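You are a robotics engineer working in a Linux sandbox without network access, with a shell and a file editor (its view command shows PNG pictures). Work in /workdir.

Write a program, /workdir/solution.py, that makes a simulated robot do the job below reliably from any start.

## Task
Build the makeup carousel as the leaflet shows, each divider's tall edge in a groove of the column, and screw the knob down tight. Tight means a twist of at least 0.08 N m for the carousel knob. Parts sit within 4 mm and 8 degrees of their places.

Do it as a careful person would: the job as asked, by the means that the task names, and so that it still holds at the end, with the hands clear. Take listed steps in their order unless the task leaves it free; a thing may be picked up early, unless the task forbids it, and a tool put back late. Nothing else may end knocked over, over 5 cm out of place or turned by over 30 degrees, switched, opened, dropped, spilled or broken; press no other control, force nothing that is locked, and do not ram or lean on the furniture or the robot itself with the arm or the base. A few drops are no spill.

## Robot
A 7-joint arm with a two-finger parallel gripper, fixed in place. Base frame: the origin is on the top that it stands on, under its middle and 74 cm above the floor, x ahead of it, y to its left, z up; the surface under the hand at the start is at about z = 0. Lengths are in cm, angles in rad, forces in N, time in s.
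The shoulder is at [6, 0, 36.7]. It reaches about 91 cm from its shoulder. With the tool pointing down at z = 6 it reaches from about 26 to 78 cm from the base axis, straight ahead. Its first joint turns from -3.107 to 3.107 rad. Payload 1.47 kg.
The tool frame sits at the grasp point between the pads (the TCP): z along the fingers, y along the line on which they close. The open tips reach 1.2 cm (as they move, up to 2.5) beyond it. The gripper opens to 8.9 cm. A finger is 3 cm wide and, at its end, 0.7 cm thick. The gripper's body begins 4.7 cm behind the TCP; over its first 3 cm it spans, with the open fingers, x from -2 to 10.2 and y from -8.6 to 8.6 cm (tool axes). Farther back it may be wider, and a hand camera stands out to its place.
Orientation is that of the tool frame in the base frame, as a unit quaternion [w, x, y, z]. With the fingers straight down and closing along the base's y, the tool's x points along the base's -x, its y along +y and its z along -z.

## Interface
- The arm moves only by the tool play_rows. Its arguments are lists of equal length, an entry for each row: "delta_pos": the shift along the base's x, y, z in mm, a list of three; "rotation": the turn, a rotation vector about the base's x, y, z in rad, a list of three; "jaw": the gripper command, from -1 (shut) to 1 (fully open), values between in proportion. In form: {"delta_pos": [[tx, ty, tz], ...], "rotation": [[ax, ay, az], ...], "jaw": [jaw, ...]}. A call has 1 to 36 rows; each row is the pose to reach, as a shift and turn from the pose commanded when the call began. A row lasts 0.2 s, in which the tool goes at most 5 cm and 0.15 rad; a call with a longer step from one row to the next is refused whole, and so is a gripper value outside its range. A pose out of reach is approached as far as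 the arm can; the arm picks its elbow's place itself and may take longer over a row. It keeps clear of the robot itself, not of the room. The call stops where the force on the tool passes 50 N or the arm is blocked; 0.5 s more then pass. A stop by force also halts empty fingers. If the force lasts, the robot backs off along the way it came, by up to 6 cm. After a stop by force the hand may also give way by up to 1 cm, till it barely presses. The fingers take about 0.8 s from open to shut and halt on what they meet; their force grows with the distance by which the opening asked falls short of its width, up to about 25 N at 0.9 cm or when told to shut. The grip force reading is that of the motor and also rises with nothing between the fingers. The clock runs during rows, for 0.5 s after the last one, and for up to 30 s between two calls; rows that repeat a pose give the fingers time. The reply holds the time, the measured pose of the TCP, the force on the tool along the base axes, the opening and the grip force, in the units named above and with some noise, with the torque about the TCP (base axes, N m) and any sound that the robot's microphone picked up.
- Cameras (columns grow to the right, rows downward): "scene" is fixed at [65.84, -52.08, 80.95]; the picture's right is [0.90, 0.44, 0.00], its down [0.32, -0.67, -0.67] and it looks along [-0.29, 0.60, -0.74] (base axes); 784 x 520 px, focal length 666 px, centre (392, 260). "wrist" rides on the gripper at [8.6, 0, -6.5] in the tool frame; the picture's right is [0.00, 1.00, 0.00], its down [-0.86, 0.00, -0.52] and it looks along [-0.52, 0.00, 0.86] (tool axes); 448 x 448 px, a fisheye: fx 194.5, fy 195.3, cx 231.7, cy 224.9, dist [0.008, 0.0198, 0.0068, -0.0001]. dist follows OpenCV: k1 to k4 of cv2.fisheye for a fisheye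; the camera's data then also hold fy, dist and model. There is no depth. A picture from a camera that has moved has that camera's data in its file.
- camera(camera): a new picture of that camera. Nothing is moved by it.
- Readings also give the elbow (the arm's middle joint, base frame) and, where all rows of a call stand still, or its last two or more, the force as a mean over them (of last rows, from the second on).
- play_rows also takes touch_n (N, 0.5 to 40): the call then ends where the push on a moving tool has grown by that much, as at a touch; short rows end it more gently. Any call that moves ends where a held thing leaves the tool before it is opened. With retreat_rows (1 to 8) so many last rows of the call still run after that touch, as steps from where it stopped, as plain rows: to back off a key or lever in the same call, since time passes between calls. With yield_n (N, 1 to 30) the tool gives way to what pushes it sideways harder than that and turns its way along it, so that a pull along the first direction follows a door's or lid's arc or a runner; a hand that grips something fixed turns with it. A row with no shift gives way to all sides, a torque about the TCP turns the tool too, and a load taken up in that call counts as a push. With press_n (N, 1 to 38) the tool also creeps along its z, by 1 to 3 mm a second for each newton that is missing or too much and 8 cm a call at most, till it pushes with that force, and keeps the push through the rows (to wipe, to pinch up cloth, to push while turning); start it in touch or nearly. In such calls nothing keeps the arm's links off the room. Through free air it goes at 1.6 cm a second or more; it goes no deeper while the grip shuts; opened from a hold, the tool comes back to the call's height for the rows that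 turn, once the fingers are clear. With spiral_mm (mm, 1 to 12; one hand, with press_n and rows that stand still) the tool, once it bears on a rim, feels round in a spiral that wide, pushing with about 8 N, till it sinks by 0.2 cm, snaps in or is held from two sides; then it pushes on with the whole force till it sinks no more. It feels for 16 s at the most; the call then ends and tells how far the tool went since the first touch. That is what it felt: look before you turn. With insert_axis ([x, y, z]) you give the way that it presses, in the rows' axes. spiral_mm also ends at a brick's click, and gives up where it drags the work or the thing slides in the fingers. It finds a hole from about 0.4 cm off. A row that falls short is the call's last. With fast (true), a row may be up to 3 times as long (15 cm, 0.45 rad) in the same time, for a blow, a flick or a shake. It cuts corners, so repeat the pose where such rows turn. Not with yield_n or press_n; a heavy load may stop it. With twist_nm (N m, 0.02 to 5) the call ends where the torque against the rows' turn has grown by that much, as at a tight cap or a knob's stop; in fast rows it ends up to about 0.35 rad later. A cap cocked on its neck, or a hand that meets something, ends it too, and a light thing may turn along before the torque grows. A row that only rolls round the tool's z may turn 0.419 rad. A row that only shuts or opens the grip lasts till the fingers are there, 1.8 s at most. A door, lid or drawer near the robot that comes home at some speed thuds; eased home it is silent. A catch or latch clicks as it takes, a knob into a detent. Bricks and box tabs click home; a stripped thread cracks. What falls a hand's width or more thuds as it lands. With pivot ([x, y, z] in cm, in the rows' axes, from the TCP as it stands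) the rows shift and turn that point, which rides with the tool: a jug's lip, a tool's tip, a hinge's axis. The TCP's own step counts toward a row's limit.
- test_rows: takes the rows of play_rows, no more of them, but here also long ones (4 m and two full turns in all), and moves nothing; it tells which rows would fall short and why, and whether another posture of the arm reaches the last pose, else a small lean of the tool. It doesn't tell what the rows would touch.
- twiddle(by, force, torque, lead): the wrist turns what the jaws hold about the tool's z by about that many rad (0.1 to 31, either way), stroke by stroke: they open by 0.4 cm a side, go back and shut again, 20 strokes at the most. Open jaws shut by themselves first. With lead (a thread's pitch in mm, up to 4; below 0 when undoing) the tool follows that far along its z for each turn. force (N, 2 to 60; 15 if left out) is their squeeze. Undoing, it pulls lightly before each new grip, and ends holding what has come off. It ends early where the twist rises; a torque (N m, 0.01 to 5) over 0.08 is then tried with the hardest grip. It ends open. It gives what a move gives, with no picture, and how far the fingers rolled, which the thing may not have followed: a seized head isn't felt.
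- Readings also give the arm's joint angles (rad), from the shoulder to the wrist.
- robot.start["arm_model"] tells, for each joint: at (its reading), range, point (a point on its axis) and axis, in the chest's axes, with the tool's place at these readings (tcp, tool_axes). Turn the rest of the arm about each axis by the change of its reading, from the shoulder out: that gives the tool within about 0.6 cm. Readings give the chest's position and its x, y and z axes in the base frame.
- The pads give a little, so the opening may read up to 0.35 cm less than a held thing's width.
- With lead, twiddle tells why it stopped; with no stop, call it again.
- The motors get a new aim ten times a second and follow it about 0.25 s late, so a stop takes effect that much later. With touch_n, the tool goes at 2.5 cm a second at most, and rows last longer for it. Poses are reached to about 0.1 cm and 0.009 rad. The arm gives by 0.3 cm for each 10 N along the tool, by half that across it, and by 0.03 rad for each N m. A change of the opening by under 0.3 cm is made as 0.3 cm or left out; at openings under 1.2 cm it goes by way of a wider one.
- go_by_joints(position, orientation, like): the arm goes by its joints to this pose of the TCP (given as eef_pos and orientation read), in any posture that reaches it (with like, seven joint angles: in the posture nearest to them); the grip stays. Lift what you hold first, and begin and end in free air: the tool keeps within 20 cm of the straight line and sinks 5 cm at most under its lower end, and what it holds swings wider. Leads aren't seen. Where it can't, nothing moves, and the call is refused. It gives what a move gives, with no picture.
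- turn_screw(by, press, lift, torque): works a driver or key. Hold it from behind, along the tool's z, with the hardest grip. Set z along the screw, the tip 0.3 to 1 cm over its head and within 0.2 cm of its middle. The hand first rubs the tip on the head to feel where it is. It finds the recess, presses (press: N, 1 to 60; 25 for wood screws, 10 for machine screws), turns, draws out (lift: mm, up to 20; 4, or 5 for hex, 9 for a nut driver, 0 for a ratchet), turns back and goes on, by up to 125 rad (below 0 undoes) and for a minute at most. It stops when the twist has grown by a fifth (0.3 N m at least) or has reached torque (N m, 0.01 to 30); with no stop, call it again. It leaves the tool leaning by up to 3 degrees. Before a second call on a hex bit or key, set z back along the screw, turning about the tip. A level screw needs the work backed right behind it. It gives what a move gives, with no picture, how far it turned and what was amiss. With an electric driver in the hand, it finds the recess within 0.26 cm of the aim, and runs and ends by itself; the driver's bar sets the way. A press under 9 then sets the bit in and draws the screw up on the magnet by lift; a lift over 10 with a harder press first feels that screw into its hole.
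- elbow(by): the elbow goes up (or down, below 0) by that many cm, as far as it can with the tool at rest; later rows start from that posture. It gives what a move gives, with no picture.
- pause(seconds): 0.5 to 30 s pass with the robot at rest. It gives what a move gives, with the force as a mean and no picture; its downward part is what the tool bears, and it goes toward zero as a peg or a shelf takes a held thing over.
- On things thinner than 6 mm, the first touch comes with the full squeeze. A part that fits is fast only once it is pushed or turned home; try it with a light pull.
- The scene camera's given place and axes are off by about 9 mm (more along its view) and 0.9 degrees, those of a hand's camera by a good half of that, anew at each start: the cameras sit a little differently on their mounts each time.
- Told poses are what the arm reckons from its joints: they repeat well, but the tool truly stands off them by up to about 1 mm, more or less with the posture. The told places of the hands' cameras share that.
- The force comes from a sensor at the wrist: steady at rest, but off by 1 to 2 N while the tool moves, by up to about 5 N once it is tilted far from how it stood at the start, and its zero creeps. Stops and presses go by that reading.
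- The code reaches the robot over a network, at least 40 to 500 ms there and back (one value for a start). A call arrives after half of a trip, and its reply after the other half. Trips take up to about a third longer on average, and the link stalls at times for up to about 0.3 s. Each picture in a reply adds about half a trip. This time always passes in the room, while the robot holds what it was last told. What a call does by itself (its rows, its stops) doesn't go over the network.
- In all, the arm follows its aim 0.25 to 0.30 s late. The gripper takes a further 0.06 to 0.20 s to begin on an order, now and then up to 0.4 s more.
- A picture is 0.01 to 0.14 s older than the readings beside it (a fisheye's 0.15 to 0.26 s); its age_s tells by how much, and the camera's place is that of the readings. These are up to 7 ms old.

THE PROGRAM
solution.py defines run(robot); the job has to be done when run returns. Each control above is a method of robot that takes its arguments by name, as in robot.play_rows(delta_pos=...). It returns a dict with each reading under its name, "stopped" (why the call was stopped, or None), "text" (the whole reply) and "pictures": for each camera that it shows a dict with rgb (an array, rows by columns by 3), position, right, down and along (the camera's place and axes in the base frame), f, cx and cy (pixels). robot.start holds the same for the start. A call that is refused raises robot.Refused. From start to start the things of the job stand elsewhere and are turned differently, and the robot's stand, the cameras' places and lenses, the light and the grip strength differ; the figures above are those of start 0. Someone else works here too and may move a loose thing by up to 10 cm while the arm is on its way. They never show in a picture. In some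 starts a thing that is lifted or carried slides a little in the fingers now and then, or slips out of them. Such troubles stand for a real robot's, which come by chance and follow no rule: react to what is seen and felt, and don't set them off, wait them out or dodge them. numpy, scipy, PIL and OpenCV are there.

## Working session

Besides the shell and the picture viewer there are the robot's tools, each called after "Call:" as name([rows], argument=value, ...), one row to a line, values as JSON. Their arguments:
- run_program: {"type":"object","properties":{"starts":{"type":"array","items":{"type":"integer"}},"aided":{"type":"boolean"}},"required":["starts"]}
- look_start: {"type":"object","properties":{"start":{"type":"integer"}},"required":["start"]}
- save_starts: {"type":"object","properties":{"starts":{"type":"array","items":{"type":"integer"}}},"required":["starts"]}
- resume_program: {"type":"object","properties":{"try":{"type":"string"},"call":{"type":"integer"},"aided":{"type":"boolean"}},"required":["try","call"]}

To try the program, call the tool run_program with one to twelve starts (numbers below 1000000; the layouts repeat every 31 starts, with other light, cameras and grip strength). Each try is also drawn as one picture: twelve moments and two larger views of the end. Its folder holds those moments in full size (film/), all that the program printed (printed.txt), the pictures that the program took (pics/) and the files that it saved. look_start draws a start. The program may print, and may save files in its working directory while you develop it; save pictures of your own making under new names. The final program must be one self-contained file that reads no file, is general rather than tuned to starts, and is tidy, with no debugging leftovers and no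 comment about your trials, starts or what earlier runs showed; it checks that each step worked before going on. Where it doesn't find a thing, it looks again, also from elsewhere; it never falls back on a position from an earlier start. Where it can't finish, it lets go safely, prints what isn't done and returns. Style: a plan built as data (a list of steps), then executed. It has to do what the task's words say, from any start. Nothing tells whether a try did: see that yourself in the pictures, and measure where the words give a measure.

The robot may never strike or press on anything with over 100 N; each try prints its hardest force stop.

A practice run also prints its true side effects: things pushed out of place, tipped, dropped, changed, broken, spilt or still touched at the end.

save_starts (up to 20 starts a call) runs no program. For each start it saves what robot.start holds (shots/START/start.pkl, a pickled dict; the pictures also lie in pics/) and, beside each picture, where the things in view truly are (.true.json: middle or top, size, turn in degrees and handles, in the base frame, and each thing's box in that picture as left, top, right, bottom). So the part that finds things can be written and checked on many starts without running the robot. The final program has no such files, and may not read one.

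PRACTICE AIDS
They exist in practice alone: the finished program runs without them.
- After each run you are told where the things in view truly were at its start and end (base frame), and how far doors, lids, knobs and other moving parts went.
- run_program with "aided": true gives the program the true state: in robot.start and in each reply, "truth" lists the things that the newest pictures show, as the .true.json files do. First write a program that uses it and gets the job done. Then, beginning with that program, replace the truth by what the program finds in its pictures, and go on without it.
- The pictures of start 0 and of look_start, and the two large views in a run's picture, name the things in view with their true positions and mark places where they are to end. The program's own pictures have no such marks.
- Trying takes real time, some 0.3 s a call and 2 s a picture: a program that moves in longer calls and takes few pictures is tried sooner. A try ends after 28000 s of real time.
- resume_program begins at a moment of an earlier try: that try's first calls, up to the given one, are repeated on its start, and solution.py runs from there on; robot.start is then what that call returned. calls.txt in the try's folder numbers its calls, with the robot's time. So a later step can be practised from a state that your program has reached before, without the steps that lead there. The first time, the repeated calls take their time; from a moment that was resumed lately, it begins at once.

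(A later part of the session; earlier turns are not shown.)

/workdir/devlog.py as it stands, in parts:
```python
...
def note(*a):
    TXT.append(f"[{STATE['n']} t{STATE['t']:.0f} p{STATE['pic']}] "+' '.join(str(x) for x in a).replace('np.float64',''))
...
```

View /workdir/tmp/end053.png

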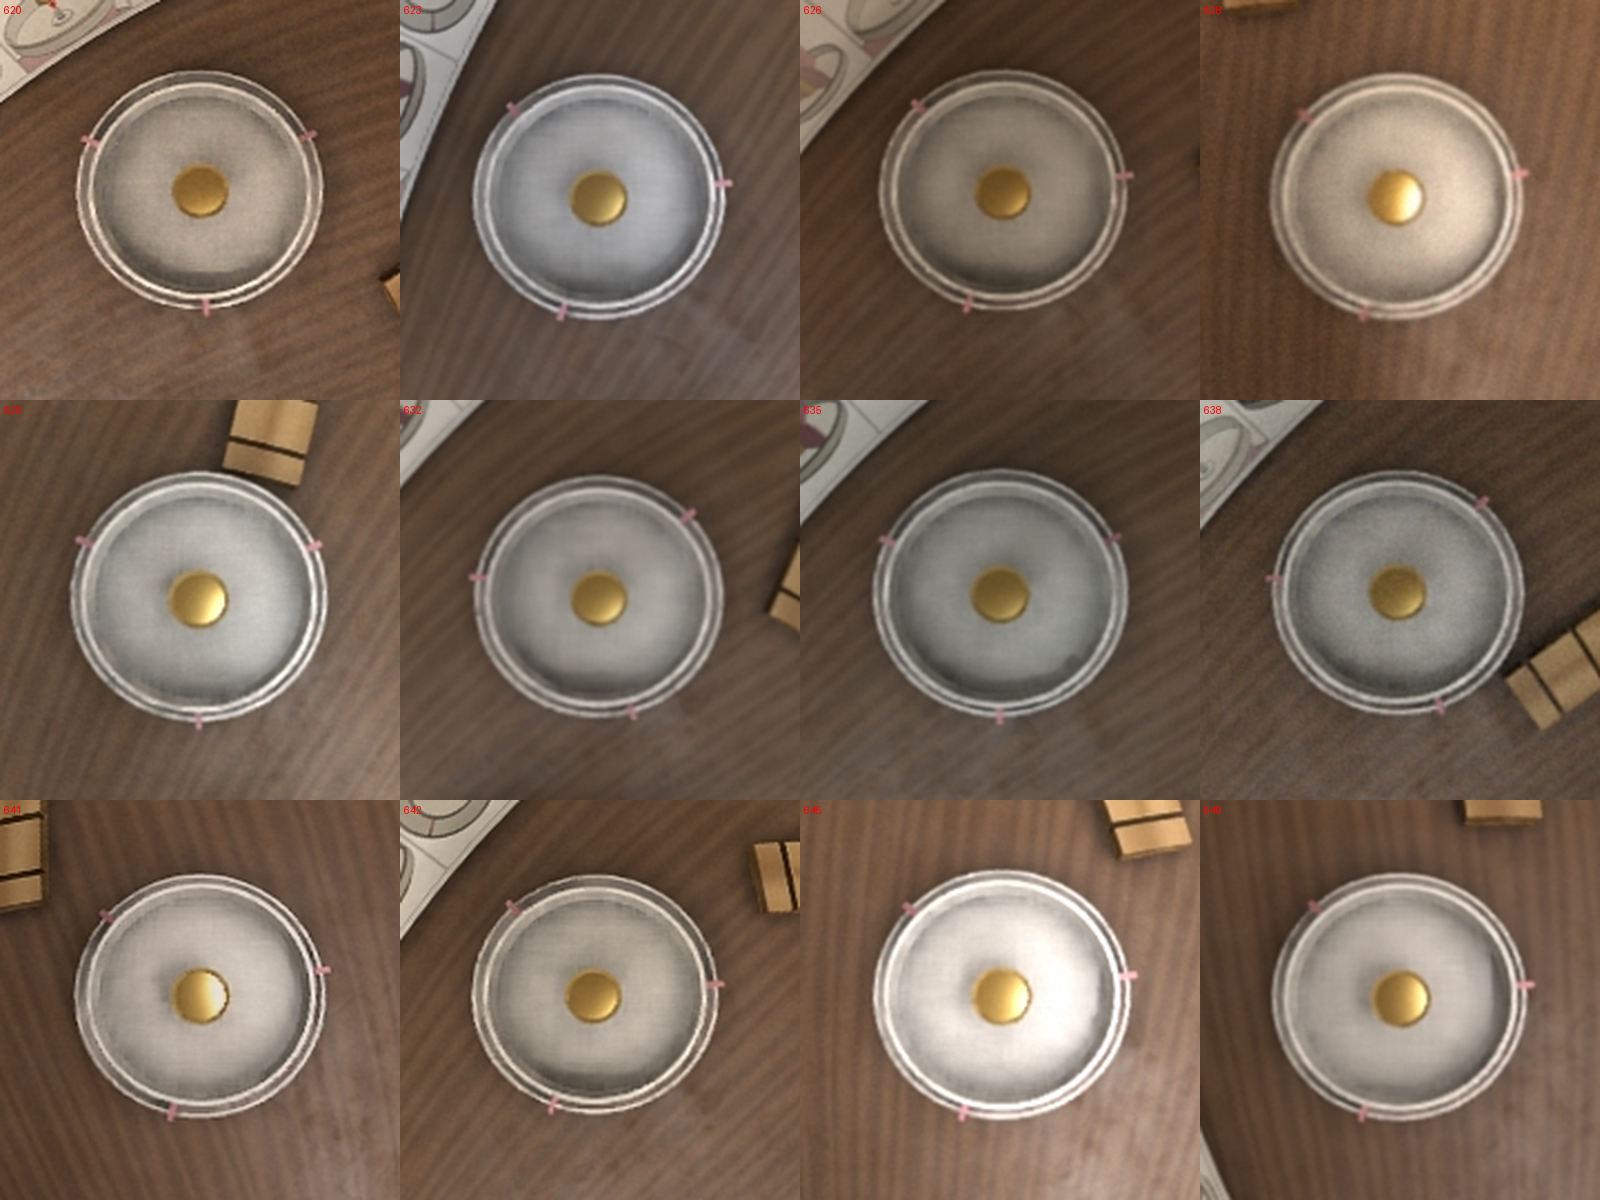

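View /workdir/tmp/o2.png

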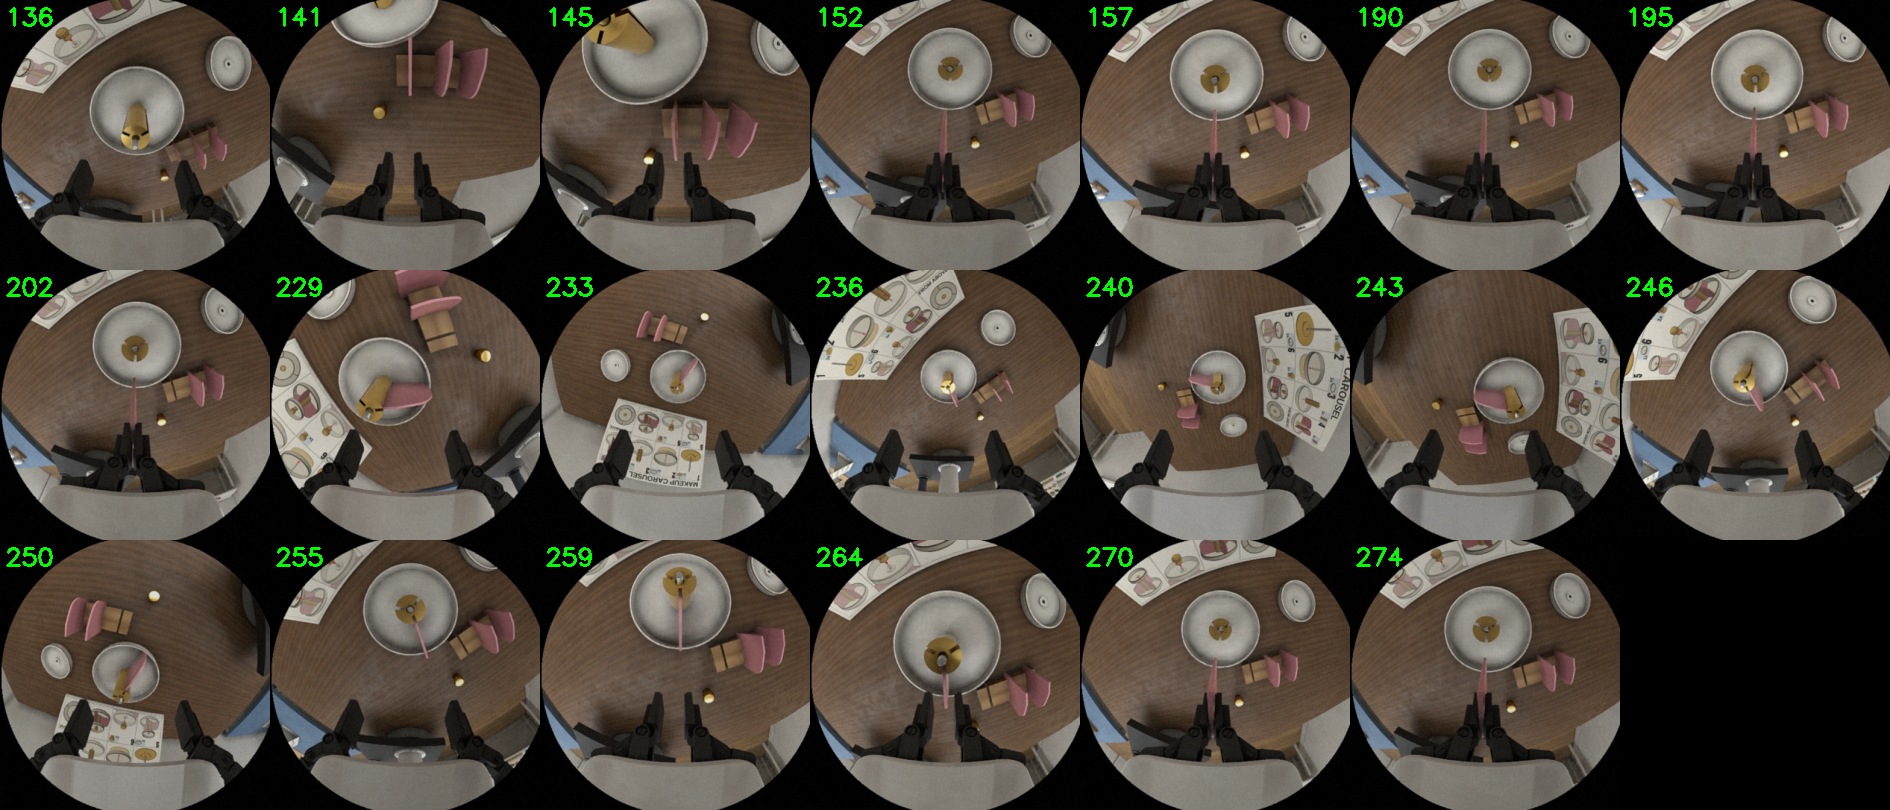

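View /workdir/tmp/o3.png

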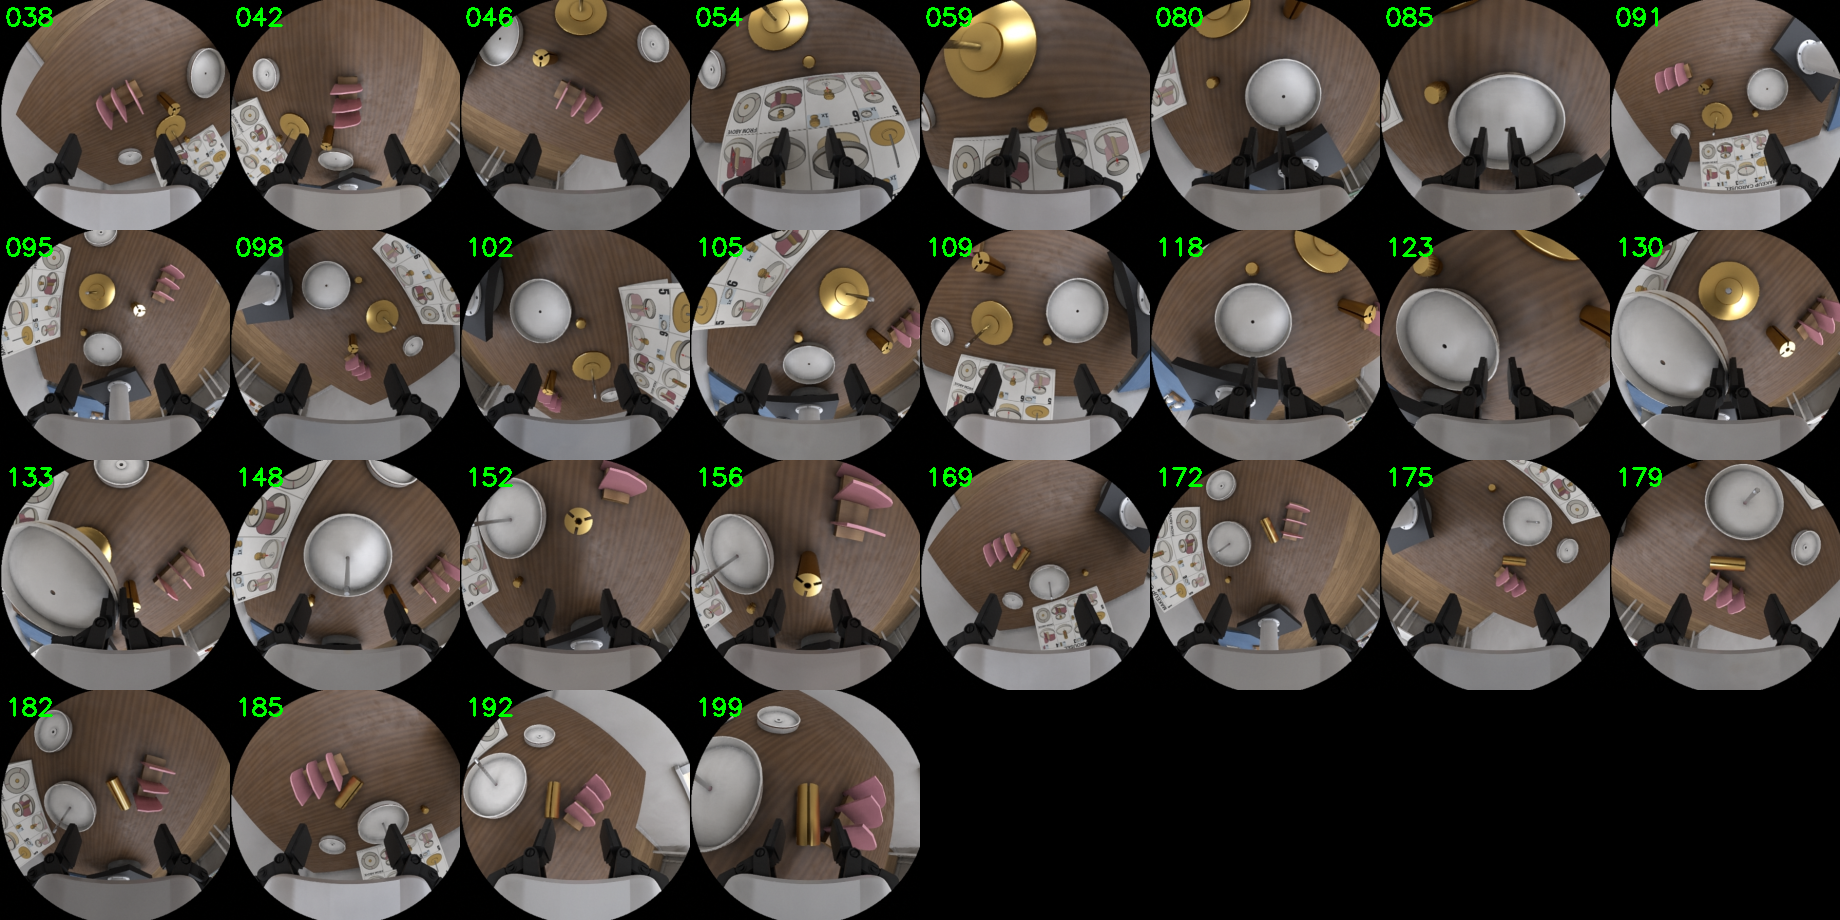

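```bash
cd /workdir && cmp solution.py runs/053_start649/solution.py && echo "solution.py is the tried file"; grep -c "note(\|devlog\|truth\|#dev" solution.py; python - <<'E'
import numpy as np
# true end states from the reply of the last batch: large dish, small dish, knob, dividers (x, y, turn)
T={620:((45.3,10.9),(45.2,10.9),(45.3,10.9),[(40.4,9.3,-161),(48.9,7.4,-44)]),
623:((50.7,-14.4),(50.7,-14.5),(50.7,-14.4),[(46.6,-11.4,143),(50.0,-19.4,-98),(55.3,-12.5,23)]),
626:((43.3,.7),(43.2,.6),(43.2,.7),[(38.4,2.1,163),(44.2,-4.3,-78),(46.8,4.0,43)]),
628:((47.4,3.3),(47.3,3.2),(47.4,3.3),[(42.4,4.3,167),(48.9,-1.5,-71),(50.6,7.0,50)]),
629:((43.1,-14.2),(43.1,-14.2),(43.1,-14.2),[(38.4,-12.3,160),(43.7,-19.1,-83)]),
632:((40.3,2.4),(40.3,2.4),(40.3,2.4),[(35.6,.6,-159),(41.1,7.4,82),(44.1,-.8,-40)]),
635:((50.6,4.3),(50.4,4.3),(50.5,4.3),[(45.5,3.7,-175),(53.4,.2,-54)]),
638:((54.4,1.3),(54.5,1.3),(54.5,1.3),[(49.8,-.6,-158),(58.4,-1.8,-39)]),
641:((52.5,-17.3),(52.6,-17.4),(52.6,-17.3),[(48.4,-14.5,145),(52.1,-22.3,-95),(57.0,-15.1,26)]),
642:((56.1,-4.5),(56.1,-4.5),(56.1,-4.4),[(51.5,-2.2,153),(56.3,-9.5,-87),(60.2,-1.6,34)]),
645:((35.6,34.1),(35.5,34.1),(35.5,34.1),[(31.2,31.4,-150),(40.0,31.7,-28),(35.3,39.1,94)]),
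649:((42.3,25.4),(42.4,25.3),(42.4,25.3),[(37.5,23.9,-164),(45.9,21.7,-46),(43.6,30.1,75)])}
for s,(L,S,K,D) in T.items():
    K=np.array(K); D=np.array(D); d=D[:,:2]-K; r=np.hypot(*d.T); a=np.degrees(np.arctan2(d[:,1],d[:,0]))
    gap=(D[:,2]-D[0,2]+60)%120-60
    print(s,'dishes off %.1f %.1f mm'%(10*np.hypot(*(L-K)),10*np.hypot(*(S-K))),'divider radial mm',np.round(10*(r-4.98),1),'off radial deg',np.round((D[:,2]-a+180)%360-180),'spacing spread deg',np.ptp(gap))
E
```

```text
solution.py is the tried file
0
620 dishes off 0.0 1.0 mm divider radial mm [1.7 0.4] off radial deg [1. 0.] spacing spread deg 3.0
623 dishes off 0.0 1.0 mm divider radial mm [ 1.   0.7 -0. ] off radial deg [-1. -0.  1.] spacing spread deg 1.0
626 dishes off 1.0 1.0 mm divider radial mm [ 0.2  1.2 -1. ] off radial deg [-1.  1.  0.] spacing spread deg 1.0
628 dishes off 0.0 1.4 mm divider radial mm [ 1.2  0.5 -0.9] off radial deg [-2.  2.  1.] spacing spread deg 3.0
629 dishes off 0.0 0.0 mm divider radial mm [ 0.9 -0.4] off radial deg [2. 0.] spacing spread deg 3.0
632 dishes off 0.0 0.0 mm divider radial mm [ 0.5  0.8 -0.1] off radial deg [0. 1. 0.] spacing spread deg 2.0
635 dishes off 1.0 1.0 mm divider radial mm [0.6 0.4] off radial deg [-2.  1.] spacing spread deg 1.0
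638 dishes off 1.0 0.0 mm divider radial mm [0.9 0. ] off radial deg [-0. -1.] spacing spread deg 1.0
641 dishes off 1.0 1.0 mm divider radial mm [ 0.7  0.4 -0.6] off radial deg [-1.  1. -1.] spacing spread deg 1.0
642 dishes off 1.0 1.0 mm divider radial mm [ 1.2  1.2 -0.2] off radial deg [-1.  1. -0.] spacing spread deg 1.0
645 dishes off 1.0 0.0 mm divider radial mm [1.  1.2 0.2] off radial deg [-2.  0.  2.] spacing spread deg 4.0
649 dishes off 1.4 0.0 mm divider radial mm [ 1.2  0.4 -0.3] off radial deg [ 0. -0. -1.] spacing spread deg 2.0
```

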